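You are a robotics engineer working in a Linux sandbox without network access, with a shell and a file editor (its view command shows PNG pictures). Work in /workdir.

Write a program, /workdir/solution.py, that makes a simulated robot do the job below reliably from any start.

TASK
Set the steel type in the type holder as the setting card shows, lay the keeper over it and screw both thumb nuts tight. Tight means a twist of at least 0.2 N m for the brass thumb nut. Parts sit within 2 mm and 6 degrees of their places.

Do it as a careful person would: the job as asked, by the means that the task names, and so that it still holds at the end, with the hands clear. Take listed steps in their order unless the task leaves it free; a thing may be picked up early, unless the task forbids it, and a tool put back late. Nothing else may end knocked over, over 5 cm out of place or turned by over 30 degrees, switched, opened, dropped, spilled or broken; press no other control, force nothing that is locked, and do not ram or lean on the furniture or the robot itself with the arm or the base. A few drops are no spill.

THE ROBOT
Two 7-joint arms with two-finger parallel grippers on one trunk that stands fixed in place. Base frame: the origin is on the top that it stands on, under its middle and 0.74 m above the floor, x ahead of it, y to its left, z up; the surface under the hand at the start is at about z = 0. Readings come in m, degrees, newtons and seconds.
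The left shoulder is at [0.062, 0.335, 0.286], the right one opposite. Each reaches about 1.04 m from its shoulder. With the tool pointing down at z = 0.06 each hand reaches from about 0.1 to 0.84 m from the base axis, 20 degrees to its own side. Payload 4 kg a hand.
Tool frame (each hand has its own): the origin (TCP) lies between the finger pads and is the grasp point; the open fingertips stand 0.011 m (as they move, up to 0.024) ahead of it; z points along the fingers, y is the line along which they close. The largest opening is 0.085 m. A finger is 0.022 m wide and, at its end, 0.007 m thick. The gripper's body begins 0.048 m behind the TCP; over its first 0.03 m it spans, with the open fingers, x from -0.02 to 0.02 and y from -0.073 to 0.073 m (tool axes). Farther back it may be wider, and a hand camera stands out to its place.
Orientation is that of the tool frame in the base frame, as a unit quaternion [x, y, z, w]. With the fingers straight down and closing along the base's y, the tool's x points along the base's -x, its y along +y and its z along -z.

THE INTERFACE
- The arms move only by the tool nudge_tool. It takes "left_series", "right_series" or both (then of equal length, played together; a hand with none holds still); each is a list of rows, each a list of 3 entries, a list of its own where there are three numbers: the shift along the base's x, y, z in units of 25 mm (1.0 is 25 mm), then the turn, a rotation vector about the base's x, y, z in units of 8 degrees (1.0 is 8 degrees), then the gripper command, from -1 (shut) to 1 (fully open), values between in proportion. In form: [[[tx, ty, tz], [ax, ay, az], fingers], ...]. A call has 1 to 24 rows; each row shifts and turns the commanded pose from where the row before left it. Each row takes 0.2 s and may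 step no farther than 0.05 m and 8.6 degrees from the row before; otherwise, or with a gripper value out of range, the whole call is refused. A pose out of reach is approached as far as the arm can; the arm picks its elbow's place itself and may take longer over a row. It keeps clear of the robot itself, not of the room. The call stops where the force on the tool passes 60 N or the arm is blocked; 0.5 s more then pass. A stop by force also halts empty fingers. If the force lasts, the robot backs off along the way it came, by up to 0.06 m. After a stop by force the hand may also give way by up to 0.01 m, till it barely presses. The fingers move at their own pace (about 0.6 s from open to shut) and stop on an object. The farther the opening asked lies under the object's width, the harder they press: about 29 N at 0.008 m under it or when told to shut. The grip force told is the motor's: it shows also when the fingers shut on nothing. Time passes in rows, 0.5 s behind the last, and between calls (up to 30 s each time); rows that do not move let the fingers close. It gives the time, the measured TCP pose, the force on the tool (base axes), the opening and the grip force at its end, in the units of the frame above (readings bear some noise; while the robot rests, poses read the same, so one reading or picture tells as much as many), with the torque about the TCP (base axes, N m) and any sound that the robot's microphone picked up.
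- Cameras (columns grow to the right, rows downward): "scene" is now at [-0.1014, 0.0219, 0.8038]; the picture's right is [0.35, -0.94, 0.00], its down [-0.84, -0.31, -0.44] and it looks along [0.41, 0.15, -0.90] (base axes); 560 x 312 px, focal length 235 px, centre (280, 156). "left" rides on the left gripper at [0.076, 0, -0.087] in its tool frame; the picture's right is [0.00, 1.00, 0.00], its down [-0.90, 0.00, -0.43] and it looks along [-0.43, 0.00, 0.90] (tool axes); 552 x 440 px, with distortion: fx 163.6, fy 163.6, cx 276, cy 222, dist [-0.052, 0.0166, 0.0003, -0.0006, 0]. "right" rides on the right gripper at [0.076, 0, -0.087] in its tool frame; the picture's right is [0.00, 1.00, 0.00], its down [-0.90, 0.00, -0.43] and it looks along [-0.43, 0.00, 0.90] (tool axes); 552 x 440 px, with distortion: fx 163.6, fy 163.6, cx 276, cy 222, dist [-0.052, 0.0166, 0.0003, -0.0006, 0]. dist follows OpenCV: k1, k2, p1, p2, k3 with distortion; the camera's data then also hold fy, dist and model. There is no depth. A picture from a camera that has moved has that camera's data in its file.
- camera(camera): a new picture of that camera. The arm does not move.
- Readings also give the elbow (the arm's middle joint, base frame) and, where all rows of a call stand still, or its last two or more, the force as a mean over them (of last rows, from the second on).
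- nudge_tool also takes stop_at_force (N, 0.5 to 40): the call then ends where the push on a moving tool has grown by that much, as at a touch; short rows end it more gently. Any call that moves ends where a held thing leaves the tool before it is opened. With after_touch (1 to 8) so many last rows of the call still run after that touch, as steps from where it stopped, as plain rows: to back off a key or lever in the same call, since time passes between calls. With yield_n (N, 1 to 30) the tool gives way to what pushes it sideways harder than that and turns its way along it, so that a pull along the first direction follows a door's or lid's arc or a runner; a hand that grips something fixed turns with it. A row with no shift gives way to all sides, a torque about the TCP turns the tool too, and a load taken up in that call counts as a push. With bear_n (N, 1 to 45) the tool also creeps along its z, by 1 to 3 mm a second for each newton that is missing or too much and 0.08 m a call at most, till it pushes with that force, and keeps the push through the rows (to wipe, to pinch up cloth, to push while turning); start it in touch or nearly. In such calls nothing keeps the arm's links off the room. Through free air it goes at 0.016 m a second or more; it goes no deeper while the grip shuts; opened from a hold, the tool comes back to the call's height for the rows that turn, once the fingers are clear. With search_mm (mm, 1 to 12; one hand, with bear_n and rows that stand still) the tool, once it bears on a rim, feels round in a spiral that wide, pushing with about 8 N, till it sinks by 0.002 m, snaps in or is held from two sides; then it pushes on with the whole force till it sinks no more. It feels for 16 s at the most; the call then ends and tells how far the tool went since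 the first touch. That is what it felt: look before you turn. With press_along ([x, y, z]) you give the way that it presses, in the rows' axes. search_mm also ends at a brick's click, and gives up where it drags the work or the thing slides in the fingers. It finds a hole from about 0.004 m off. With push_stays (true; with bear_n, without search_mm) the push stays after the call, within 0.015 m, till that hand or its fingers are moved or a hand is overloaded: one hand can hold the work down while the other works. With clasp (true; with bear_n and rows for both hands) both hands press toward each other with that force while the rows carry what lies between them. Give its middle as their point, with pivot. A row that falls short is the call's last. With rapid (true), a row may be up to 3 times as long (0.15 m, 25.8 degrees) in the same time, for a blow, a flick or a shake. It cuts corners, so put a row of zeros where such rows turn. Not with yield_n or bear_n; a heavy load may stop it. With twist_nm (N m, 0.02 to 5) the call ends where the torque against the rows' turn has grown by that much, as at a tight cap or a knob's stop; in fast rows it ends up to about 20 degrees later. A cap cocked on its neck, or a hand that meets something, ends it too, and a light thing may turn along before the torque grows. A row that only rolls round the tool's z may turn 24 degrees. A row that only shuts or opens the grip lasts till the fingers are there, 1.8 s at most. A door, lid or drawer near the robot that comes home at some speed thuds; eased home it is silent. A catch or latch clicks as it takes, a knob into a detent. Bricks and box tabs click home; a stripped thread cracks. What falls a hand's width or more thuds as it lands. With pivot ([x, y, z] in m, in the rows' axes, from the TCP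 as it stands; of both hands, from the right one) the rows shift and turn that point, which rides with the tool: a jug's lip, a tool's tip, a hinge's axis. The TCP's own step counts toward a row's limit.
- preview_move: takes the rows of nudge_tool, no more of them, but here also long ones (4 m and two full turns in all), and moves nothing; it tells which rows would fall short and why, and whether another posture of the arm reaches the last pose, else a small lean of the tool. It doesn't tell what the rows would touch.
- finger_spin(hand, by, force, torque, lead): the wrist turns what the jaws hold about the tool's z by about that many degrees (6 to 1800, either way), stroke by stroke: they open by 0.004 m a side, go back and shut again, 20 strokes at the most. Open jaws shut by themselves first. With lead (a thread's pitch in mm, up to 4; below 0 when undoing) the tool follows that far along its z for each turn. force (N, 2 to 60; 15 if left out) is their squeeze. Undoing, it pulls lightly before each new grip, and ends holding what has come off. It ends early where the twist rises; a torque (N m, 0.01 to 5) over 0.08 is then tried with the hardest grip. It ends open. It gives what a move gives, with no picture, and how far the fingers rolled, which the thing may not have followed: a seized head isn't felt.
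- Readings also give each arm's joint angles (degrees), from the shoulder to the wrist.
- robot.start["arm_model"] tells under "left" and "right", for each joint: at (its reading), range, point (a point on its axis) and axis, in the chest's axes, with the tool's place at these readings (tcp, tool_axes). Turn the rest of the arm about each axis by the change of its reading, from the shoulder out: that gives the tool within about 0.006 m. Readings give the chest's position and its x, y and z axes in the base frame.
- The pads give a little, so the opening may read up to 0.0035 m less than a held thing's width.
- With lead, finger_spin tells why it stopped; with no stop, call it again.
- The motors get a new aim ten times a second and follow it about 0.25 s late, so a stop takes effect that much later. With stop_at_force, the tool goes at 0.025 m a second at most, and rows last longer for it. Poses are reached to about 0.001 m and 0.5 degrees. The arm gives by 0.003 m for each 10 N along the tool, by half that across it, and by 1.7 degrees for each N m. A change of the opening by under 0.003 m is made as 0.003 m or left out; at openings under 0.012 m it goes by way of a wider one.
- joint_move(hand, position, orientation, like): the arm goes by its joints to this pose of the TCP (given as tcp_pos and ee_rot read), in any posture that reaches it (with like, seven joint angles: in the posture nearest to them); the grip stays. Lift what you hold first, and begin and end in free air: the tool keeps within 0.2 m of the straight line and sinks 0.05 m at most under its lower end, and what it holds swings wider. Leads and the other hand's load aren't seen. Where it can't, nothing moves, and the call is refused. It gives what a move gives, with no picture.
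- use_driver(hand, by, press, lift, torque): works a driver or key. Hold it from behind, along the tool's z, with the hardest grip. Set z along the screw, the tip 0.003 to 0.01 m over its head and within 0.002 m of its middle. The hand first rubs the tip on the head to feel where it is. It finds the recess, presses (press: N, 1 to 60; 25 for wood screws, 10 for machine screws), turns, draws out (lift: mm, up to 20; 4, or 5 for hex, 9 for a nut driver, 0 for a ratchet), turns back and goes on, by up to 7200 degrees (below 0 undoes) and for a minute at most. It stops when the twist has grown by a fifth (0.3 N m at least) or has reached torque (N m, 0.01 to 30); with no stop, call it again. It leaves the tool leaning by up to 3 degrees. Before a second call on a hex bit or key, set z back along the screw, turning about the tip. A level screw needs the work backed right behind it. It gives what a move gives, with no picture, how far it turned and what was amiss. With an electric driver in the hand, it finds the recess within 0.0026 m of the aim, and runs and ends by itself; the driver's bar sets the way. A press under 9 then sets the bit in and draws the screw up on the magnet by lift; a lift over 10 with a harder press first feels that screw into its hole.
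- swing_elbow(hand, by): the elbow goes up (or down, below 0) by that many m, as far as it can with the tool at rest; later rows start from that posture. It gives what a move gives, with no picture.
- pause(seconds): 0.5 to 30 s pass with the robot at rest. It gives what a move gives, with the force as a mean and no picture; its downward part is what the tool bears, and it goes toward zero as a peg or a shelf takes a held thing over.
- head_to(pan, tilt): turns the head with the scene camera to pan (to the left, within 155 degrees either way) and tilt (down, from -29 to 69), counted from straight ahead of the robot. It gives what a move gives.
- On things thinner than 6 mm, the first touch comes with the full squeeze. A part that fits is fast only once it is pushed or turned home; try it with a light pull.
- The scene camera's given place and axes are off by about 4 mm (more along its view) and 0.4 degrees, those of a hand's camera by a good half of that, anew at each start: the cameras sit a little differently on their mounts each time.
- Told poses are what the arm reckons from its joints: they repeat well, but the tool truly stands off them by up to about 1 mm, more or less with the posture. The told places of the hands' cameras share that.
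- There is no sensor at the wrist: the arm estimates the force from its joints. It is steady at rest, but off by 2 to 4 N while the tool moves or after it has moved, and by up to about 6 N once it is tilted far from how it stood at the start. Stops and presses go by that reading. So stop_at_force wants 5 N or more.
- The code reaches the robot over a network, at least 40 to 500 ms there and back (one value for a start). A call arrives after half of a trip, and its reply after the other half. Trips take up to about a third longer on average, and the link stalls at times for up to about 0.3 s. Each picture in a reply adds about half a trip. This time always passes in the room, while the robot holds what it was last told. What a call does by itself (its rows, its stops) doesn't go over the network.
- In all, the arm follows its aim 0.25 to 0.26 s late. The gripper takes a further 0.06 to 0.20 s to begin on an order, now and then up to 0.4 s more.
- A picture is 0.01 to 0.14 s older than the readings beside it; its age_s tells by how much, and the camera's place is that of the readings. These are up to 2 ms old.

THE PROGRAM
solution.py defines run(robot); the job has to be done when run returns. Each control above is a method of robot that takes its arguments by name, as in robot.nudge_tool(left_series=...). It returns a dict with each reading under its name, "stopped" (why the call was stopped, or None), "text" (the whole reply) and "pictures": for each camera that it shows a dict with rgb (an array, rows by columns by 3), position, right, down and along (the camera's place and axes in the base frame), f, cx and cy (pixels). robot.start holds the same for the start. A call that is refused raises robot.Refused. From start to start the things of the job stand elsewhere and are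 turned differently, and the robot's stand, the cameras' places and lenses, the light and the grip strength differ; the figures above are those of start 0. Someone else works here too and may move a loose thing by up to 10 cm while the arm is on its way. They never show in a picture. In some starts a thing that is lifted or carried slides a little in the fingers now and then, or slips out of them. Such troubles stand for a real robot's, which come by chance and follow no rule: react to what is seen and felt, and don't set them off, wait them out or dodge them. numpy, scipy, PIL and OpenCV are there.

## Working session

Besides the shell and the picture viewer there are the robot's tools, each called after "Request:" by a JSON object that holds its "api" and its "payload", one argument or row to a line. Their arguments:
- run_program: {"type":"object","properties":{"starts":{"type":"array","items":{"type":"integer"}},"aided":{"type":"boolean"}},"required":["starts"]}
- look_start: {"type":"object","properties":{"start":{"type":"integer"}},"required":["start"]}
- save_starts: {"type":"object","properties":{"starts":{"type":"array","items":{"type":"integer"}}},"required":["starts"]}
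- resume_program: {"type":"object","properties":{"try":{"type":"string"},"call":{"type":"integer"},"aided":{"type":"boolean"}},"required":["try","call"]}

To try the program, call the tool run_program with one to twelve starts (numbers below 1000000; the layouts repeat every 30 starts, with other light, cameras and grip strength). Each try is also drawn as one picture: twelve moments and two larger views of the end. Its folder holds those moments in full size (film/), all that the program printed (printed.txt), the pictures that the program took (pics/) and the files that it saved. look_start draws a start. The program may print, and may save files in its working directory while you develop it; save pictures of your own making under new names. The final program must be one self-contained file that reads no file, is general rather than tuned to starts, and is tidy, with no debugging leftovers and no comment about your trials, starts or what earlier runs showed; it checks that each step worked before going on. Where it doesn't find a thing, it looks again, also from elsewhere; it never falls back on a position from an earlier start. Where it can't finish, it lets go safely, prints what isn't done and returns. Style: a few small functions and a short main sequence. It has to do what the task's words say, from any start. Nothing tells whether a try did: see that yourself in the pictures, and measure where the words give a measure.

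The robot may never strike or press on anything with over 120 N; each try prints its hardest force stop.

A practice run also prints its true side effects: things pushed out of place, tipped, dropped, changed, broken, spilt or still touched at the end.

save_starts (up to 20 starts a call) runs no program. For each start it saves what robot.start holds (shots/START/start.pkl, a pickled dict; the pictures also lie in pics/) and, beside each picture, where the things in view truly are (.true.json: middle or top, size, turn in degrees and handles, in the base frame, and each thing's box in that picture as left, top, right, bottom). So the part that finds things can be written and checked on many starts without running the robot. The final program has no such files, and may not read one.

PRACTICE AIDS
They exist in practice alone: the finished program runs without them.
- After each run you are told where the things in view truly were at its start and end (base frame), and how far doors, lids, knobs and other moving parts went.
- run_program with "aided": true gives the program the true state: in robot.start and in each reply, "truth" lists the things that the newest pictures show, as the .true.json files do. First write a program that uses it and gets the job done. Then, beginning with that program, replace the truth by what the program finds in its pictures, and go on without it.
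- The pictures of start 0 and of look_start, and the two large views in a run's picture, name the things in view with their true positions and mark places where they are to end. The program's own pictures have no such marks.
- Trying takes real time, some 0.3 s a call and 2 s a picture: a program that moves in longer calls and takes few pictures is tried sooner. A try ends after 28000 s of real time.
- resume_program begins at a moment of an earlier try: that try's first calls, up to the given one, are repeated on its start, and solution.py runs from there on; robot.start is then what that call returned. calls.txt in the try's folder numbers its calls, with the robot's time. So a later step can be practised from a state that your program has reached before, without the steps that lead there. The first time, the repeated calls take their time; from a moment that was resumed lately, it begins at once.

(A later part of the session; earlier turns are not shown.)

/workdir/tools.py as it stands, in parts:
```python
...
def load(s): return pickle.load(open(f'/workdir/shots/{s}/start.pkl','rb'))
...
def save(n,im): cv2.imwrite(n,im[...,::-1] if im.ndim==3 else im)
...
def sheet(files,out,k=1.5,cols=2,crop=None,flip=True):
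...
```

```bash
cd /workdir; cut -c1-230 runs/006_start2/printed.txt | sed 's/right hand would fall short://; s/(1 is at the shoulder)//; s/no clear posture reaches the last pose from here/NCP/' | head -24; python3 -c "
from tools import *
import glob
f=sorted(glob.glob('runs/006_start2/pics/*right.png'));print(f)
sheet(f[1:4],'tmp/a.png',1.7,2,(0,0,552,440))
"
```

```text
[0.3  0.65 0.3 ] left [0.2989, 0.6506, 0.2997] [0.001, 1.0, 0.0, 0.001] F [0.6, -0.7, -0.5] T [0.06, -0.07, 0.15] w 0.0852 0.0 None 2.2 [-5.4, 21.2, 67.4, 94.1, -20.1, 78.1, -104.2]
[0.3  0.65 0.3 ] left [0.3008, 0.6491, 0.3] [0.501, 0.865, -0.002, 0.0] F [1.1, -1.9, -0.6] T [0.32, 0.17, 0.02] w 0.0852 0.0 None 4.5 [-14.4, 17.0, 51.6, 93.6, -13.6, 76.3, -51.6]
[0.1  0.72 0.3 ] left [0.0986, 0.7199, 0.3001] [0.707, 0.708, 0.004, 0.004] F [-1.2, -3.3, -0.1] T [0.39, -0.31, 0.2] w 0.0852 0.0 None 6.5 [-45.8, 15.4, 50.9, 95.1, -12.9, 75.5, 8.8]
[0.37 0.   0.25] right [0.3696, 0.0001, 0.2502] [0.707, 0.707, -0.001, -0.001] F [1.8, 1.8, -0.6] T [-0.46, 0.23, 0.01] w 0.0296 0.1 None 9.6 [59.7, 22.7, 18.9, 89.6, -7.7, 69.0, 50.6]
[0.37 0.   0.2 ] right [0.3698, -0.0001, 0.2002] [1.0, -0.001, -0.001, 0.001] F [1.0, 2.1, -0.5] T [-0.33, 0.34, 0.05] w 0.0852 0.1 None 12.7 [73.4, 28.6, 39.9, 95.5, -20.0, 63.4, -27.9]
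[0.34 0.1  0.2 ] right [0.3399, 0.0994, 0.1995] [0.977, 0.002, -0.215, 0.004] F [1.1, 1.0, -1.0] T [-0.06, 0.23, 0.2] w 0.0852 0.1 None 14.6 [59.9, 46.7, 28.9, 64.7, -34.3, 94.9, -31.3]
[0.34 0.25 0.15] right [0.3394, 0.2502, 0.1504] [0.985, -0.001, -0.175, 0.001] F [1.5, 1.1, 0.0] T [-0.12, 0.25, 0.15] w 0.0852 0.0 None 16.5 [62.0, 66.1, 27.3, 28.6, -40.3, 101.2, -50.7]
[0.3  0.1  0.15] right [0.3, 0.1001, 0.1501] [0.704, 0.71, -0.002, -0.004] F [1.0, 1.5, -0.1] T [-0.44, 0.53, 0.04] w 0.0296 0.0 None 20.1 [72.5, 34.2, 19.1, 91.0, -13.2, 57.2, 41.2]
PV right [-0.02, -0.08, 0.05]  row 2 (row 2: the arm would meet the robot's body; short by 0.056 m and 0.0 degrees; NCP; it does with the tool turned by [0.0
PV right [-0.02, -0.04, 0.05]  row 2 (row 2: the arm would meet the robot's body; short by 0.093 m and 0.0 degrees; NCP) 0.42
PV right [-0.02, 0, 0.05]  row 2 (row 2: the arm would meet the robot's body; short by 0.107 m and 0.0 degrees; NCP) 0.37
PV right [-0.02, 0.04, 0.05]  row 2 (row 2: the arm would meet the robot's body; short by 0.091 m and 0.0 degrees; NCP) 0.38
PV right [-0.02, 0.08, 0.05] every row is in reach 0.34
PV right [-0.02, 0.15, 0.05] every row is in reach 0.34
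PV right [-0.02, 0.25, 0.05]  row 2 (row 2: the arm would meet the robot's body; short by 0.181 m and 0.0 degrees; NCP; it does with the tool turned by [15. 
PV right [-0.02, 0.3, 0.05]  row 2 (row 2: the arm would meet the robot's body; short by 0.201 m and 0.0 degrees; NCP; it does with the tool turned by [21. 0
PV right [-0.02, 0.35, 0.05]  row 2 (row 2: the arm would meet the robot's body; short by 0.204 m and 0.0 degrees; NCP) 0.44
PV right [-0.02, 0, 0.15]  row 2 (row 2: the arm would meet the robot's body; short by 0.076 m and 0.0 degrees; NCP) 0.35
PV right [-0.02, 0.04, 0.15]  row 2 (row 2: the arm would meet the robot's body; short by 0.023 m and 0.0 degrees; NCP; it does with the tool turned by [0.0 
PV right [-0.02, 0.08, 0.15] every row is in reach 0.2
PV right [-0.02, 0.15, 0.15] every row is in reach 0.2
PV right [-0.02, 0.25, 0.15]  row 2 (row 2: the arm would meet the other arm; short by 0.19 m and 0.0 degrees; NCP; it does with the tool turned by [15.0, 0 
PV right [-0.02, 0.3, 0.15]  row 2 (row 2: the arm would meet the other arm; short by 0.201 m and 0.0 degrees; NCP; it does with the tool turned by [21.0,  0
PV right [-0.02, 0.35, 0.15]  row 1, 2 (row 1: joint 4 at its end ; short by 0.007 m and 0.0 degrees; NCP) 0.42
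['runs/006_start2/pics/000_right.png', 'runs/006_start2/pics/008_right.png', 'runs/006_start2/pics/010_right.png', 'runs/006_start2/pics/012_right.png']
```

View /workdir/tmp/a.png

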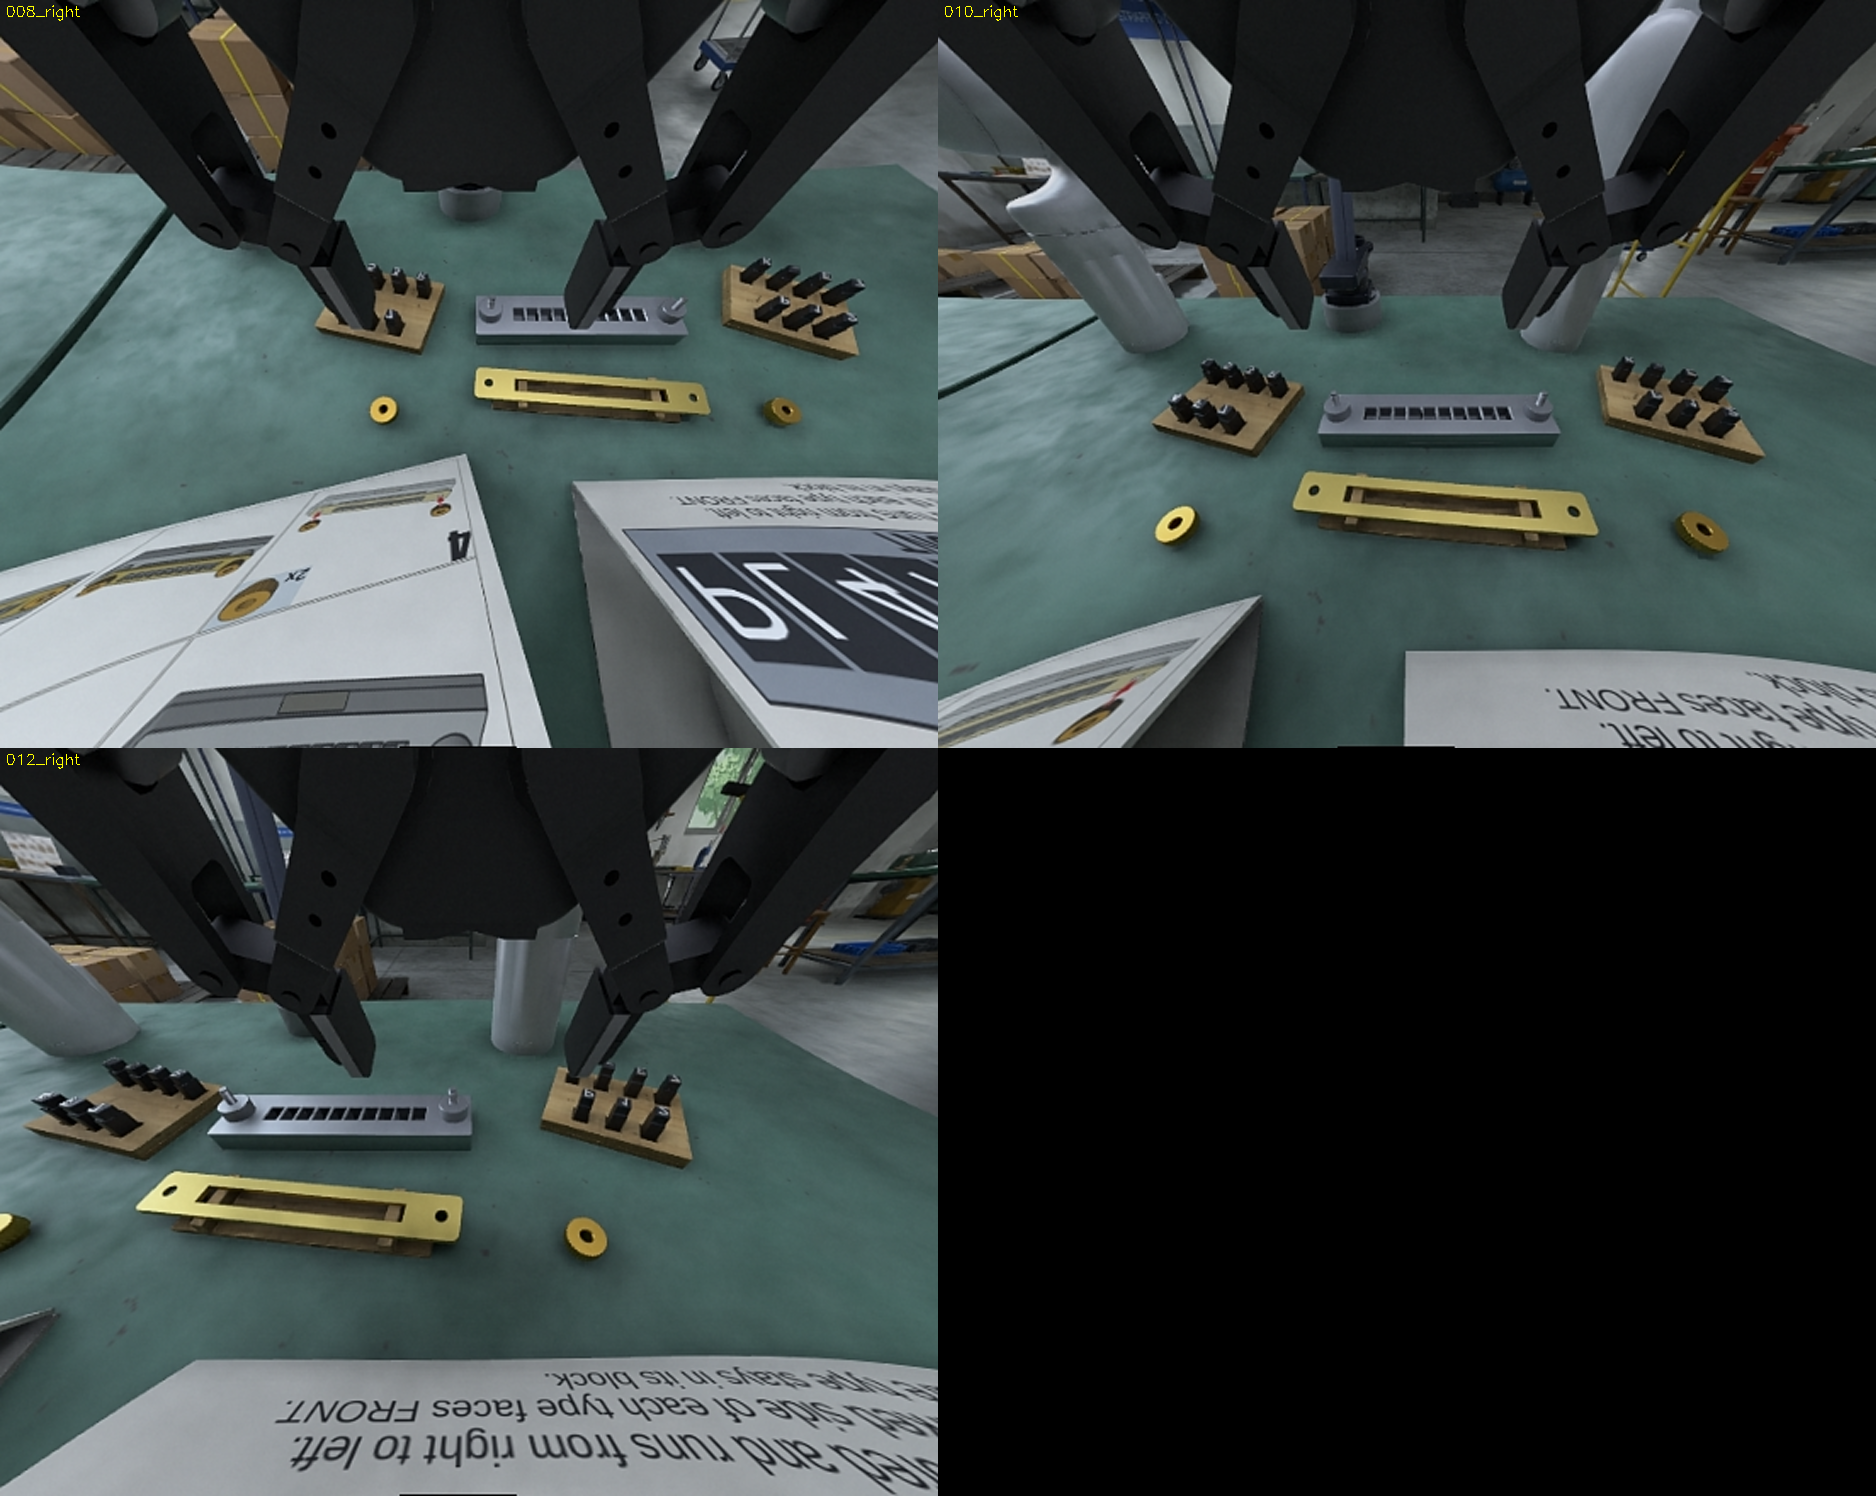

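```bash
cd /workdir; cat > t3.py <<'E'
import numpy as np,pickle
from scipy.spatial.transform import Rotation as Rot
L=pickle.load(open('layouts.pkl','rb')); L[1]['holder']=(.245,-.17)
def down(yaw=0,tilt=0): return (Rot.from_euler('z',yaw,degrees=True)*Rot.from_quat([0,1,0,0])*Rot.from_euler('y',tilt,degrees=True)).as_matrix()
SH={'L':np.array([.06,.33,.2857]),'R':np.array([.06,-.33,.2857])}
BALLS=np.array([[0,0,0,.02],[0,.04,-.055,.025],[0,-.04,-.055,.025],[0,0,-.1,.045],[0,0,-.15,.045],[0,0,-.2,.045],[0,0,-.25,.045],[0,0,-.31,.05],[.07,0,-.1,.03]])
def margin(h,p,R):
    W=p-.3095*R[:,2]; d=np.linalg.norm(W-SH[h])
    m=[d-.247,.725-d]
    B=p+BALLS[:,:3]@R.T
    for c,r in(((.06,.33),.052),((.06,-.33),.052),((-.015,0),.04)):
        m.append((np.linalg.norm(B[:,:2]-c,axis=1)-BALLS[:,3]-r).min())
    a=SH[h][:2];b=W[:2];t=np.clip((np.array([-.015,0])-a)@(b-a)/((b-a)@(b-a)),0,1);m.append(np.linalg.norm(a+t*(b-a)-[-.015,0])-.08)
    return min(m)
def types(s):
    o={}
    for b,names in(('A',{'2':(-32,30),'P':(32,30),'7a':(-48,-30),'-':(16,-30),'K':(48,-30)}),('B',{'7b':(-32,30),'4':(32,30),'3':(-16,-30),'5':(16,-30),'L':(48,-30)})):
        x,y,yaw=L[s][b];a=np.radians(yaw)
        for n,(u,v) in names.items(): o[n]=(np.array([x+(u*np.cos(a)-v*np.sin(a))/1000,y+(u*np.sin(a)+v*np.cos(a))/1000,.05]),yaw)
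    return o
line=['K','7a','3','5','2','-','7b','4','L','P']
if __name__=='__main__':
  for s in range(30):
    T=types(s);hx,hy=L[s]['holder'];out=[]
    for i,n in enumerate(line):
        p,yaw=T[n];q=np.array([hx,hy+.072-.016*i,.055]);res=[]
        for fam,turns in(('F',(0,180)),('S',(90,-90))):
            best=None
            for lean in sorted(range(-45,46,3),key=abs):
                for h in 'LR':
                    for tn in turns:
                        if best is None and min(margin(h,p+[0,0,dz],down(yaw+tn,lean)) for dz in(0,.04))>0 and margin(h,q,down(-90+tn,lean))>0: best=f'{h}{abs(lean)}'
            res.append(best or '-')
        out.append(f'{n}:{res[0]}/{res[1]}'.ljust(11))
    print(str(s).ljust(2),' '.join(out))
E
python3 t3.py
```

```text
0  K:R21/L12   7a:R39/L9   3:R0/R0     5:R0/R0     2:L12/L6    -:R27/L6    7b:R0/R0    4:R0/R0     L:L0/L0     P:L0/L0    
1  K:L0/L0     7a:L0/L0    3:L0/L0     5:L6/R15    2:L0/L0     -:L0/L0     7b:L3/L6    4:L15/R3    L:L12/R15   P:L0/L0    
2  K:R0/R0     7a:R18/L12  3:L0/L0     5:L0/L0     2:L3/L6     -:R6/L24    7b:L0/L0    4:L0/L0     L:L0/L0     P:R0/R0    
3  K:L0/L0     7a:L3/R6    3:L24/R9    5:L30/R12   2:L0/L0     -:L0/L0     7b:L24/R18  4:L36/R18   L:L36/R21   P:L0/L0    
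4  K:R3/R3     7a:R18/L12  3:L0/L0     5:L0/L0     2:L0/L0     -:R9/R12    7b:L0/L0    4:L0/L0     L:L0/L0     P:L9/L3    
5  K:R0/R0     7a:R9/L15   3:L0/L0     5:L0/L0     2:R12/L3    -:R0/R0     7b:L0/L0    4:L0/L0     L:L0/L0     P:R0/R0    
6  K:-/R6      7a:R12/L24  3:R3/L9     5:L3/L6     2:R6/L15    -:R0/R0     7b:L0/L0    4:L0/L0     L:L0/L0     P:R0/R0    
7  K:R0/R0     7a:R18/L12  3:L0/L0     5:L0/L0     2:L3/L3     -:R6/L18    7b:L0/L0    4:L0/L0     L:L0/L0     P:R6/L6    
8  K:-/R12     7a:-/L12    3:L0/L0     5:L0/L0     2:L3/L6     -:-/R27     7b:L0/L0    4:L0/L0     L:L0/L0     P:R3/R9    
9  K:-/R9      7a:R12/L24  3:L6/L9     5:L3/L6     2:R6/L15    -:R0/R0     7b:L0/L0    4:L0/L0     L:L0/L0     P:R0/R0    
10 K:R3/R3     7a:R21/L12  3:L0/L0     5:L0/L0     2:L0/L0     -:R9/L15    7b:L0/L0    4:L0/L0     L:L0/L0     P:R9/L3    
11 K:R21/L15   7a:R39/L9   3:R0/R0     5:R0/R0     2:L12/L6    -:R27/L6    7b:R0/R0    4:R0/R0     L:L0/L0     P:L0/L0    
12 K:R0/R0     7a:R12/L18  3:L0/L0     5:L0/L0     2:L24/L6    -:R0/R0     7b:L0/L0    4:L0/L0     L:L0/L0     P:L9/L6    
13 K:L0/L0     7a:L0/L0    3:L6/R9     5:L12/R9    2:L0/L0     -:L0/L0     7b:R3/R3    4:R6/R3     L:L18/R6    P:L0/L0    
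14 K:R0/R0     7a:R18/L6   3:L0/L0     5:L0/L0     2:L0/L0     -:R6/R15    7b:L0/L0    4:L0/L0     L:L0/L0     P:R0/R0    
15 K:-/R0      7a:R9/L24   3:L6/L9     5:L3/L6     2:R6/L12    -:R0/R0     7b:L0/L0    4:L0/L0     L:L0/L0     P:R0/R0    
16 K:R3/R3     7a:R21/L9   3:L0/L0     5:L0/L0     2:L0/L0     -:R9/L9     7b:L0/L0    4:L0/L0     L:L0/L0     P:L0/L0    
17 K:R0/R0     7a:R6/L15   3:L0/L0     5:L0/L0     2:R12/L3    -:R0/R0     7b:L0/L0    4:L0/L0     L:L0/L0     P:R0/R0    
18 K:R9/L24    7a:R27/L9   3:R0/R0     5:R0/R0     2:R24/L6    -:R15/L21   7b:R0/R0    4:R0/R0     L:L0/L0     P:R12/L12  
19 K:R0/R0     7a:R15/L9   3:L0/L0     5:L0/L0     2:L0/L0     -:R3/L15    7b:L0/L0    4:L0/L0     L:L0/L0     P:R0/R0    
20 K:R0/R0     7a:R18/L15  3:L0/L0     5:L0/L0     2:L9/L3     -:R6/R9     7b:L0/L0    4:L0/L0     L:L0/L0     P:R12/L6   
21 K:R18/L21   7a:R36/L9   3:R0/R0     5:R0/R0     2:R36/L6    -:R24/L18   7b:R0/R0    4:R0/R0     L:L0/L0     P:R24/L6   
22 K:L0/L0     7a:L0/L0    3:R9/R18    5:R3/R6     2:L0/L0     -:L0/L0     7b:L9/R9    4:L21/R3    L:L30/R6    P:L0/L0    
23 K:R0/R0     7a:R18/L9   3:L0/L0     5:L0/L0     2:L0/L0     -:R6/L12    7b:L0/L0    4:L0/L0     L:L0/L0     P:L6/L3    
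24 K:-/R6      7a:R21/L15  3:R3/R3     5:L3/L6     2:R15/L9    -:-/R27     7b:L0/L0    4:L0/L0     L:L0/L0     P:R3/R6    
25 K:R3/L18    7a:L9/L9    3:L0/L0     5:L0/L0     2:L0/L0     -:R9/L18    7b:L0/L0    4:L0/L0     L:L0/L0     P:R9/L6    
26 K:R6/R0     7a:R12/L24  3:R0/R0     5:L3/L6     2:R15/L12   -:R42/R0    7b:L0/L0    4:L0/L0     L:L0/L0     P:R3/R3    
27 K:R39/R0    7a:R6/L24   3:L0/L0     5:L0/L0     2:R3/L12    -:R6/R0     7b:L0/L0    4:L0/L0     L:L0/L0     P:R0/R0    
28 K:R0/R0     7a:R12/L18  3:L0/L0     5:L0/L0     2:L15/L6    -:R3/R3     7b:L0/L0    4:L0/L0     L:L0/L0     P:R3/R6    
29 K:L30/R9    7a:L9/L18   3:L0/L0     5:L0/L0     2:L9/L9     -:-/L30     7b:L0/L0    4:L0/L0     L:L0/L0     P:R3/L18   
```

```bash
cd /workdir; cat > t4.py <<'E'
from tools import *
from scipy.spatial.transform import Rotation as Rot
np.set_printoptions(precision=4,suppress=True)
ims=[]
for s in range(12):
    d=load(s)
    for h in('left','right'):
        c=d['pictures'][h];R=Rot.from_quat(d[h+'_ee_rot']).as_matrix()
        if s<6: print(s,h,R.T@(c['position']-d[h+'_tcp_pos']),R.T@c['along'],R.T@c['right'],c['f'],c['cx'],c['cy'],c['dist'])
        im=c['rgb'][235:315,175:235].astype(float); im=np.clip(255*(im/255)**.6,0,255).astype(np.uint8)
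        im=cv2.resize(im,None,fx=4,fy=4,interpolation=cv2.INTER_NEAREST); im[60,:]=(255,0,0); im[:,160]=(255,0,0); ims.append(im)
save('tmp/a.png',np.vstack([np.hstack(ims[i:i+8]) for i in range(0,24,8)]))
E
python3 t4.py
```

```text
0 left [ 0.0773  0.001  -0.0881] [-0.4313  0.0009  0.9022] [-0.0011  1.     -0.0015] 163.6 276.0 222.0 [-0.052   0.0166  0.0003 -0.0006  0.    ]
0 right [ 0.0757  0.0004 -0.0863] [-0.4313 -0.0003  0.9022] [-0.0012  1.     -0.0003] 163.6 276.0 222.0 [-0.052   0.0166  0.0003 -0.0006  0.    ]
1 left [ 0.0751  0.0022 -0.0884] [-0.4307 -0.0016  0.9025] [-0.0001  1.      0.0016] 163.6 276.0 222.0 [-0.052   0.0166  0.0003 -0.0006  0.    ]
1 right [ 0.0757  0.     -0.0865] [-0.4311 -0.0001  0.9023] [-0.0001  1.      0.0002] 163.6 276.0 222.0 [-0.052   0.0166  0.0003 -0.0006  0.    ]
2 left [ 0.0737  0.0004 -0.0879] [-0.4314 -0.0005  0.9022] [-0.0027  1.     -0.0008] 163.6 276.0 222.0 [-0.052   0.0166  0.0003 -0.0006  0.    ]
2 right [ 0.0755 -0.0004 -0.0867] [-0.4319  0.0002  0.902 ] [-0.0022  1.     -0.0013] 163.6 276.0 222.0 [-0.052   0.0166  0.0003 -0.0006  0.    ]
3 left [ 0.0758 -0.002  -0.0883] [-0.4292  0.      0.9033] [-0.0026  1.     -0.0013] 163.6 276.0 222.0 [-0.052   0.0166  0.0003 -0.0006  0.    ]
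3 right [ 0.0766 -0.0003 -0.0866] [-0.4296  0.0006  0.903 ] [-0.0015  1.     -0.0014] 163.6 276.0 222.0 [-0.052   0.0166  0.0003 -0.0006  0.    ]
4 left [ 0.075   0.0015 -0.0881] [-0.4304  0.0016  0.9025] [ 0.0003  1.     -0.0017] 163.6 276.0 222.0 [-0.052   0.0166  0.0003 -0.0006  0.    ]
4 right [ 0.0753 -0.0002 -0.0865] [-0.4301  0.0011  0.9027] [-0.0006  1.     -0.0015] 163.6 276.0 222.0 [-0.052   0.0166  0.0003 -0.0006  0.    ]
5 left [ 0.0734 -0.0006 -0.0886] [-0.4295  0.0008  0.9031] [-0.0006  1.     -0.0012] 163.6 276.0 222.0 [-0.052   0.0166  0.0003 -0.0006  0.    ]
5 right [ 0.0758 -0.0005 -0.0868] [-0.4301  0.0006  0.9028] [-0.0017  1.     -0.0015] 163.6 276.0 222.0 [-0.052   0.0166  0.0003 -0.0006  0.    ]
```

View /workdir/tmp/a.png

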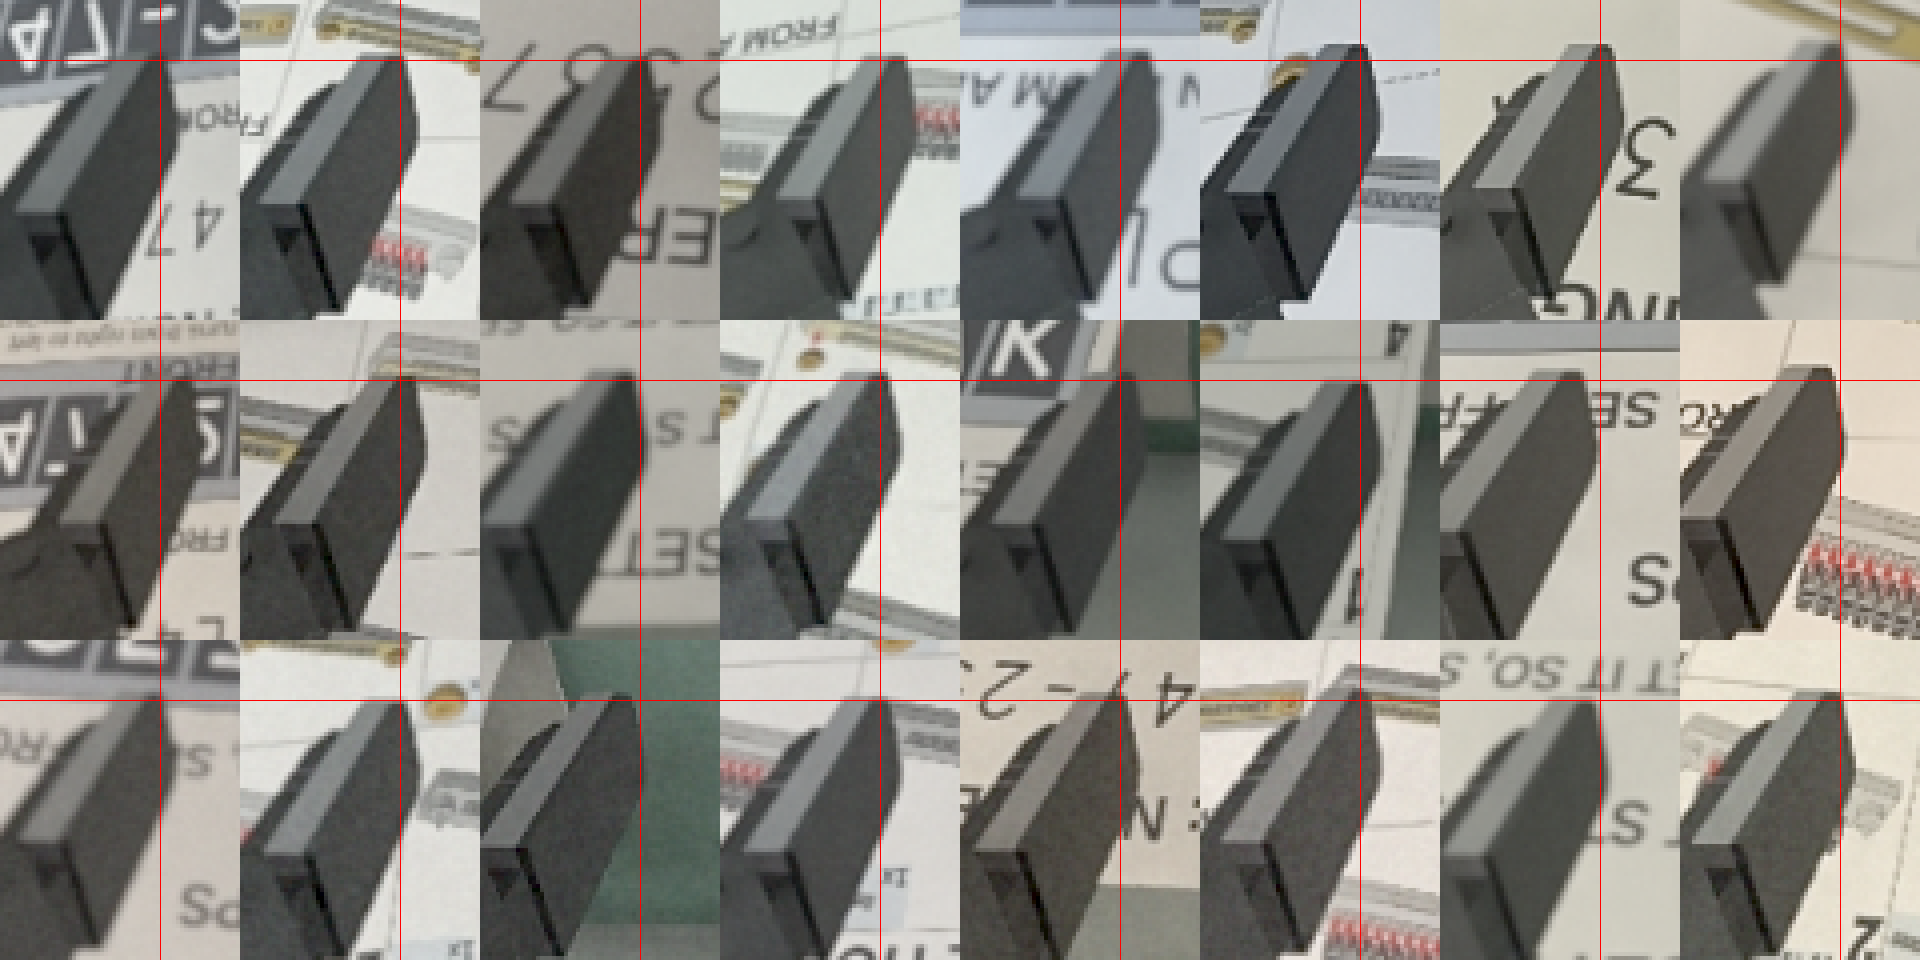

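```bash
cd /workdir; cat > lib0.py <<'E'
import numpy as np, pickle, time
from scipy.spatial.transform import Rotation as Rot
np.set_printoptions(precision=4,suppress=True,linewidth=200)
def pose(r,h): return np.array(r[h+'_tcp_pos']), Rot.from_quat(r[h+'_ee_rot'])
def down(yaw=0,tilt=0): return Rot.from_euler('z',yaw,degrees=True)*Rot.from_quat([0,1,0,0])*Rot.from_euler('y',tilt,degrees=True)
class B: pass
S=B()
def init(robot):
    S.r=robot.start;S.robot=robot;S.c={h:pose(S.r,h) for h in('left','right')}
def rep(h,tag=''):
    r=S.r;p,R=pose(r,h);print(tag,h[0],p,'err',np.round((p-S.c[h][0])*1000,1),np.round((R*S.c[h][1].inv()).as_rotvec(degrees=True),1),'F',r[h+'_ft_force'],'T',r[h+'_ft_torque'],'w',r[h+'_width'],r[h+'_finger_force'],(r['stopped'] or '')[:70],r['clock'])
def go(h,p,R=None,g=1,step=.04,hold=0,tag='',**kw):
    p0,R0=S.c[h]; R=R or R0; d=np.array(p)-p0; w=(R*R0.inv()).as_rotvec(degrees=True)
    n=int(max(1,np.ceil(np.linalg.norm(d)/step-1e-6),np.ceil(np.linalg.norm(w)/8)))
    rows=[[list(d/n/.025),list(w/n/8),g]]*n+[[[0,0,0],[0,0,0],g]]*hold
    S.r=S.robot.nudge_tool(**{h+'_series':rows},**kw)
    S.c[h]=(np.array(p,float),R)
    if S.r['stopped']:
        q=pose(S.r,h)[0];S.c[h]=(p0+d*((q-p0)@d)/max(d@d,1e-12),R)
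    rep(h,tag); return S.r
def rel(h,d,g=1,**kw): return go(h,S.c[h][0]+d,None,g,**kw)
def cam(h): return S.robot.camera(camera=h)
def G(w): return w/.085*2-1
def truth(r,n): print([(t['name'],t['centre'],t['yaw'],t['tilt']) for t in r['truth'] if n in t['name']])
def extra(r): print('   TEXT',[l for l in r['text'].split('\n') if not l.startswith(('left_','right_','chest','head','clock'))])
E
cat lib0.py > solution.py; cat >> solution.py <<'E'
def run(robot):
    init(robot);h='right'
    rng=np.random.default_rng(0)
    R=down(-90)
    for i in range(4):
        p=np.array([.25,.1,.12])+rng.uniform(-1,1,3)*[.05,.1,0]
        go(h,p,R,tag='fast');rel(h,[0,0,0],hold=2,tag='wait');rel(h,[0,0,-.01],step=.0025,tag='slow');rel(h,[0,0,-.004],step=.001,tag='slower');rel(h,[0,0,-.01],step=.002,stop_at_force=6,tag='guard')
    K=np.array([.347,.233,0]);R=down(-76)
    go(h,K+[0,0,.09],R,G(.06));cam(h)
    go(h,K+[0,0,.05],R,G(.06),step=.01);cam(h)
    go(h,K+[0,0,.036],R,G(.06),step=.003);rel(h,[0,0,0],-1);cam(h)
    rel(h,[0,0,.06],-1,step=.01);truth(cam(h),'keeper')
    H=np.array([.245,.23,0]);R=down(-90)
    go(h,H+[0,0,.096],R,-1);go(h,H+[0,0,.075],R,-1,step=.004);truth(cam(h),'keeper')
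    go(h,H+[0,0,.045],R,-1,step=.002,stop_at_force=6);truth(cam(h),'keeper')
    rel(h,[0,0,0],G(.05));rel(h,[0,0,.05],G(.05),step=.01);truth(cam(h),'keeper')
    N=np.array([.345,.034,0])
    go(h,N+[0,0,.1],R,G(.05));go(h,N+[0,0,.05],R,G(.05),step=.01);cam(h)
    go(h,N+[0,0,.027],R,G(.05),step=.003);rel(h,[0,0,0],-1);cam(h)
    rel(h,[0,0,.07],-1,step=.01);truth(cam(h),'nut')
    Q=H+[0,.105,0]
    go(h,Q+[0,0,.097],R,-1);cam(h);go(h,Q+[0,0,.085],R,-1,step=.003);truth(cam(h),'nut')
    go(h,Q+[0,0,.07],R,-1,step=.001,stop_at_force=6);truth(cam(h),'nut')
    for i in range(4):
        S.r=robot.finger_spin(hand=h,by=1800,force=15,torque=.3,lead=1.0);rep(h,'spin');extra(S.r);truth(cam(h),'nut')
E
```

```text
(no output)
```

Request:
{"api": "run_program", "payload": {
  "starts": [0],
  "aided": true
}}

```text
start 0: the program ran to its end; ended at 273 s after 59 calls; force stops 0; side effects: none; picture: runs/007_start0/film.png
truly, at the start (base frame, m): figure seven type middle [0.204, 0.548, 0.025], turned -74.0 degrees; dash type middle [0.221, 0.487, 0.025], turned -74.0 degrees; letter k type middle [0.23, 0.456, 0.025], turned -74.0 degrees; figure two type middle [0.266, 0.55, 0.025], turned -74.0 degrees; letter p type middle [0.284, 0.488, 0.025], turned -74.0 degrees; figure three type middle [0.185, -0.018, 0.025], turned -110.0 degrees; figure five type middle [0.174, -0.048, 0.025], turned -110.0 degrees; letter l type middle [0.163, -0.078, 0.025], turned -110.0 degrees; figure seven type middle [0.247, -0.023, 0.025], turned -110.0 degrees; figure four type middle [0.225, -0.083, 0.025], turned -110.0 degrees; type keeper middle [0.347, 0.233, 0.02], turned -76.0 degrees; brass thumb nut middle [0.304, 0.391, 0.008], turned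 -78.0 degrees; brass thumb nut middle [0.345, 0.034, 0.008], turned -97.0 degrees; setting card middle [0.552, 0.366, 0.133], turned -80.0 degrees; figure one type middle [0.275, 0.519, 0.025], turned -74.0 degrees; type holder leaflet middle [0.578, -0.09, 0.133], turned -89.0 degrees
truly, at the end (base frame, m): figure seven type middle [0.204, 0.548, 0.025], turned -74.0 degrees; dash type middle [0.221, 0.487, 0.025], turned -74.0 degrees; letter k type middle [0.23, 0.456, 0.025], turned -74.0 degrees; figure two type middle [0.266, 0.55, 0.025], turned -74.0 degrees; letter p type middle [0.284, 0.488, 0.025], turned -74.0 degrees; figure three type middle [0.185, -0.018, 0.025], turned -110.0 degrees; figure five type middle [0.174, -0.048, 0.025], turned -110.0 degrees; figure seven type middle [0.247, -0.023, 0.025], turned -110.0 degrees; figure four type middle [0.225, -0.083, 0.025], turned -110.0 degrees; type keeper middle [0.245, 0.229, 0.039], turned -90.0 degrees; brass thumb nut middle [0.304, 0.391, 0.008], turned -78.0 degrees; brass thumb nut middle [0.245, 0.336, 0.049], turned -102.0 degrees; type holder middle [0.245, 0.23, 0.027], turned -90.0 degrees; keeper rest middle [0.347, 0.233, 0.009], turned -76.0 degrees; type block middle [0.246, 0.511, 0.008], turned -74.0 degrees; letter e type middle [0.213, 0.518, 0.025], turned -74.0 degrees
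65] err [-0.2 -0.6 -0.5] [-0.1  0.1  0.2] F [0.3, 0.2, 2.1] T [-0.09, 0.19, 0.08] w 0.0503 0.0  55.9
 r [0.3449 0.0336 0.0266] err [-0.1 -0.4 -0.4] [-0.1  0.1  0.2] F [0.3, 0.0, 2.6] T [-0.06, 0.2, 0.08] w 0.0275 28.5  57.2
 r [0.3449 0.0336 0.0971] err [-0.1 -0.4  0.1] [0.  0.  0.2] F [0.1, 0.8, -0.8] T [-0.09, 0.05, -0.09] w 0.0275 29.0  59.5
[('brass thumb nut', [0.304, 0.391, 0.008], -78.0, 0), ('brass thumb nut', [0.345, 0.034, 0.078], -97.0, 0)]
 r [0.2451 0.3344 0.0967] err [ 0.1 -0.6 -0.3] [-0.   0.2  0.2] F [0.3, 0.8, 0.5] T [-0.19, 0.04, 0.05] w 0.0275 29.1  62.3
 r [0.245  0.3342 0.0841] err [ 0.  -0.8 -0.9] [-0.   0.2  0.2] F [-0.6, 1.2, 1.0] T [-0.11, -0.01, -0.01] w 0.0275 28.8  64.0
[('brass thumb nut', [0.304, 0.391, 0.008], -78.0, 0), ('brass thumb nut', [0.245, 0.334, 0.066], -97.0, 0)]
 r [0.2451 0.3353 0.075 ] err [0.1 0.3 0. ] [-0.   0.2  0.2] F [-0.2, 1.1, 1.6] T [-0.06, 0.1, -0.04] w 0.0275 28.9 stopped in row 10 (right hand): the force on the tool changed by as mu 67.1
[('brass thumb nut', [0.304, 0.391, 0.008], -78.0, 0), ('brass thumb nut', [0.245, 0.336, 0.057], -97.0, 0)]
spin r [0.2451 0.3355 0.0721] err [ 0.1  0.5 -2.9] [ -0.1  -0.1 169.4] F [0.0, 1.2, 0.0] T [-0.28, 0.06, -0.05] w 0.0415 0.1  129.8
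   TEXT ['fingers rolled: 910.0', 'strokes: 6']
[('brass thumb nut', [0.304, 0.391, 0.008], -78.0, 0), ('brass thumb nut', [0.245, 0.336, 0.054], 73.0, 0)]
spin r [0.2446 0.3358 0.0693] err [-0.4  0.8 -5.7] [ -1.3  -0.5 179.2] F [0.2, -0.1, 1.1] T [-0.08, 0.07, 0.08] w 0.0415 0.0  201.7
   TEXT ['fingers rolled: 890.0', 'strokes: 6']
[('brass thumb nut', [0.304, 0.391, 0.008], -78.0, 0), ('brass thumb nut', [0.245, 0.336, 0.051], -98.0, 0)]
spin r [0.2445 0.3354 0.0664] err [-0.5  0.4 -8.6] [  0.3  -0.3 -60.5] F [0.2, -0.4, 1.1] T [0.17, 0.13, -0.09] w 0.0411 0.0 the twist at the wrist rose to the torque asked for 260.9
   TEXT ['fingers rolled: 393.0', 'strokes: 6', 'stopped: the twist at the wrist rose to the torque asked for']
[('brass thumb nut', [0.304, 0.391, 0.008], -78.0, 0), ('brass thumb nut', [0.245, 0.336, 0.049], -102.0, 0)]
spin r [0.2446 0.3355 0.0663] err [-0.4  0.5 -8.7] [  0.3  -0.3 -62.3] F [0.1, 0.7, 0.9] T [-0.14, 0.09, 0.0] w 0.0411 0.0 the twist at the wrist rose to the torque asked for 272.7
   TEXT ['fingers rolled: 1.0', 'strokes: 2', 'stopped: the twist at the wrist rose to the torque asked for']
[('brass thumb nut', [0.304, 0.391, 0.008], -78.0, 0), ('brass thumb nut', [0.245, 0.336, 0.049], -102.0, 0)]
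```

```bash
cd /workdir; head -36 runs/007_start0/printed.txt | cut -c1-200; python3 -c "
from tools import *
import glob
f=sorted(glob.glob('runs/007_start0/pics/*right.png'));print(len(f))
sheet(f[1:16],'tmp/a.png',1.5,5,(150,0,400,360))
"
```

```text
fast r [0.2642 0.0537 0.1196] err [ 0.5 -0.3 -0.4] [-0.2 -0.3 -0.2] F [-0.9, -0.1, 1.1] T [-0.02, -0.17, -0.08] w 0.0853 0.1  3.0
wait r [0.2641 0.0537 0.1199] err [ 0.4 -0.3 -0.1] [-0.1 -0.2  0.1] F [-0.9, 0.2, 0.8] T [-0.08, -0.17, -0.08] w 0.0853 0.0  4.3
slow r [0.2633 0.0534 0.1092] err [-0.4 -0.6 -0.8] [-0.1 -0.2  0.1] F [-1.0, -0.7, 1.2] T [0.1, -0.11, 0.02] w 0.0853 0.1  5.8
slower r [0.2632 0.0537 0.1055] err [-0.5 -0.3 -0.5] [-0.1 -0.2  0.1] F [-1.0, -0.7, 0.7] T [0.06, -0.13, -0.02] w 0.0853 0.2  7.2
guard r [0.2638 0.0533 0.0957] err [ 0.1 -0.7 -0.3] [-0.1 -0.2  0.1] F [-1.3, -0.6, 1.4] T [0.11, -0.19, 0.05] w 0.0853 0.0  8.9
fast r [0.2014 0.1622 0.1195] err [-0.3 -0.5 -0.5] [-0.3 -0.3  0.2] F [0.3, -0.1, 0.7] T [0.01, 0.06, 0.06] w 0.0853 0.0  10.4
wait r [0.2015 0.1622 0.1197] err [-0.2 -0.5 -0.3] [-0.2 -0.3  0.2] F [0.5, 0.1, 0.8] T [-0.03, 0.11, 0.05] w 0.0853 0.1  11.7
slow r [0.2018 0.1624 0.1098] err [ 0.1 -0.3 -0.2] [-0.2 -0.3  0.2] F [0.1, 0.4, 1.2] T [-0.13, 0.05, 0.04] w 0.0853 0.1  13.2
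slower r [0.2018 0.1626 0.1056] err [ 0.1 -0.1 -0.4] [-0.2 -0.3  0.2] F [-0.1, 0.2, 1.2] T [-0.07, 0.05, 0.1] w 0.0853 0.0  14.7
guard r [0.202  0.1624 0.0957] err [ 0.3 -0.3 -0.3] [-0.2 -0.3  0.2] F [-0.3, 0.5, 1.0] T [-0.14, -0.07, 0.12] w 0.0853 0.2  16.4
fast r [0.2602 0.1456 0.1203] err [-0.5 -0.3  0.3] [ 0.1 -0.1  0.2] F [-0.3, 1.3, 0.7] T [-0.24, -0.02, -0.03] w 0.0853 0.1  17.4
wait r [0.2603 0.1459 0.1198] err [-0.4  0.  -0.2] [ 0.  -0.2  0.2] F [0.0, 1.1, 0.6] T [-0.22, 0.08, -0.01] w 0.0853 0.1  18.7
slow r [0.2604 0.1454 0.1099] err [-0.3 -0.5 -0.1] [ 0.  -0.2  0.2] F [-0.7, 1.2, 0.6] T [-0.23, -0.02, 0.04] w 0.0853 0.0  20.3
slower r [0.2601 0.1455 0.1054] err [-0.6 -0.4 -0.6] [ 0.  -0.2  0.2] F [-0.5, 1.1, 0.3] T [-0.28, -0.05, 0.12] w 0.0853 0.2  21.9
guard r [0.2606 0.1458 0.0958] err [-0.1 -0.1 -0.2] [ 0.  -0.2  0.2] F [-0.4, 0.5, 0.6] T [-0.14, 0.0, 0.07] w 0.0853 0.1  23.6
fast r [0.294  0.1627 0.1198] err [ 0.5 -0.5 -0.2] [0.  0.  0.2] F [-0.8, -0.4, 0.6] T [-0.01, -0.13, 0.03] w 0.0853 0.1  24.7
wait r [0.294  0.1627 0.12  ] err [ 0.5 -0.5  0. ] [ 0.1 -0.1  0.2] F [-1.3, -0.9, 0.4] T [0.06, -0.18, 0.02] w 0.0853 0.1  25.9
slow r [0.2936 0.1623 0.1093] err [ 0.1 -0.9 -0.7] [ 0.  -0.2  0.2] F [-0.1, 0.1, 1.6] T [-0.06, -0.05, -0.02] w 0.0853 0.0  27.4
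slower r [0.2936 0.1625 0.1059] err [ 0.1 -0.7 -0.1] [ 0.  -0.2  0.2] F [-0.2, 0.1, 1.2] T [0.02, -0.07, -0.06] w 0.0853 0.0  28.9
guard r [0.2935 0.163  0.0957] err [-0.  -0.2 -0.3] [ 0.  -0.2  0.2] F [0.1, -0.5, 1.6] T [0.13, 0.04, -0.04] w 0.0853 0.0  30.6
 r [0.347  0.2319 0.0895] err [ 0.  -1.1 -0.5] [-0.3  0.1 -0.1] F [0.9, 0.2, 1.0] T [-0.05, 0.16, -0.08] w 0.0598 0.0  32.0
 r [0.3469 0.2327 0.0495] err [-0.1 -0.3 -0.5] [-0.3  0.1 -0.2] F [-0.3, -0.7, 1.5] T [0.09, -0.03, -0.04] w 0.0598 0.0  33.8
 r [0.347  0.2332 0.0354] err [ 0.   0.2 -0.6] [-0.3  0.1 -0.2] F [1.0, -0.3, 0.2] T [0.05, 0.09, 0.06] w 0.0598 0.0  36.0
 r [0.347  0.2332 0.0359] err [ 0.   0.2 -0.1] [-0.3  0.1 -0.2] F [1.2, -0.3, 0.2] T [0.19, 0.08, -0.02] w 0.034 28.7  37.2
 r [0.347  0.2329 0.0966] err [ 0.  -0.1  0.6] [-0.1 -0.1 -0.2] F [0.2, 0.8, -3.0] T [-0.18, 0.03, -0.13] w 0.034 28.6  39.4
[('type keeper', [0.347, 0.233, 0.08], -76.0, 0), ('keeper rest', [0.347, 0.233, 0.009], -76.0, 0)]
 r [0.2455 0.2299 0.0963] err [ 0.5 -0.1  0.3] [-0.1  0.1  0.2] F [-0.2, 0.1, -2.4] T [0.09, 0.08, -0.04] w 0.034 28.7  41.0
 r [0.2456 0.2295 0.0744] err [ 0.6 -0.5 -0.6] [0.  0.  0.2] F [-0.4, 0.4, -1.8] T [0.0, -0.09, 0.08] w 0.034 28.8  42.9
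[('type keeper', [0.245, 0.229, 0.059], -90.0, 0), ('keeper rest', [0.347, 0.233, 0.009], -76.0, 0)]
 r [0.2449 0.2295 0.0546] err [-0.1 -0.5  0. ] [-0.1  0.1  0.2] F [0.6, 1.2, -1.7] T [-0.08, 0.13, -0.01] w 0.034 29.2 stopped in row 13 (right hand): the force on the tool changed by as mu 46.5
[('type keeper', [0.245, 0.229, 0.039], -90.0, 0), ('keeper rest', [0.347, 0.233, 0.009], -76.0, 0)]
 r [0.245  0.2296 0.0548] err [ 0.  -0.4  0.2] [0.  0.  0.2] F [0.2, 0.1, 1.0] T [-0.03, 0.08, -0.02] w 0.0503 0.1  47.9
 r [0.245  0.2293 0.1048] err [ 0.  -0.7  0.2] [0.  0.  0.2] F [0.4, -0.3, -1.1] T [-0.03, 0.05, -0.1] w 0.0503 0.0  49.5
[('type keeper', [0.245, 0.229, 0.039], -90.0, 0), ('keeper rest', [0.347, 0.233, 0.009], -76.0, 0)]
 r [0.3447 0.0333 0.1005] err [-0.3 -0.7  0.5] [0.2 0.1 0.2] F [-0.1, 0.2, 0.8] T [-0.1, 0.08, 0.02] w 0.0503 0.0  51.7
 r [0.3451 0.0335 0.0499] err [ 0.1 -0.5 -0.1] [-0.1  0.1  0.2] F [-0.3, -0.7, 2.2] T [0.15, -0.02, -0.05] w 0.0503 0.0  53.3
18
```

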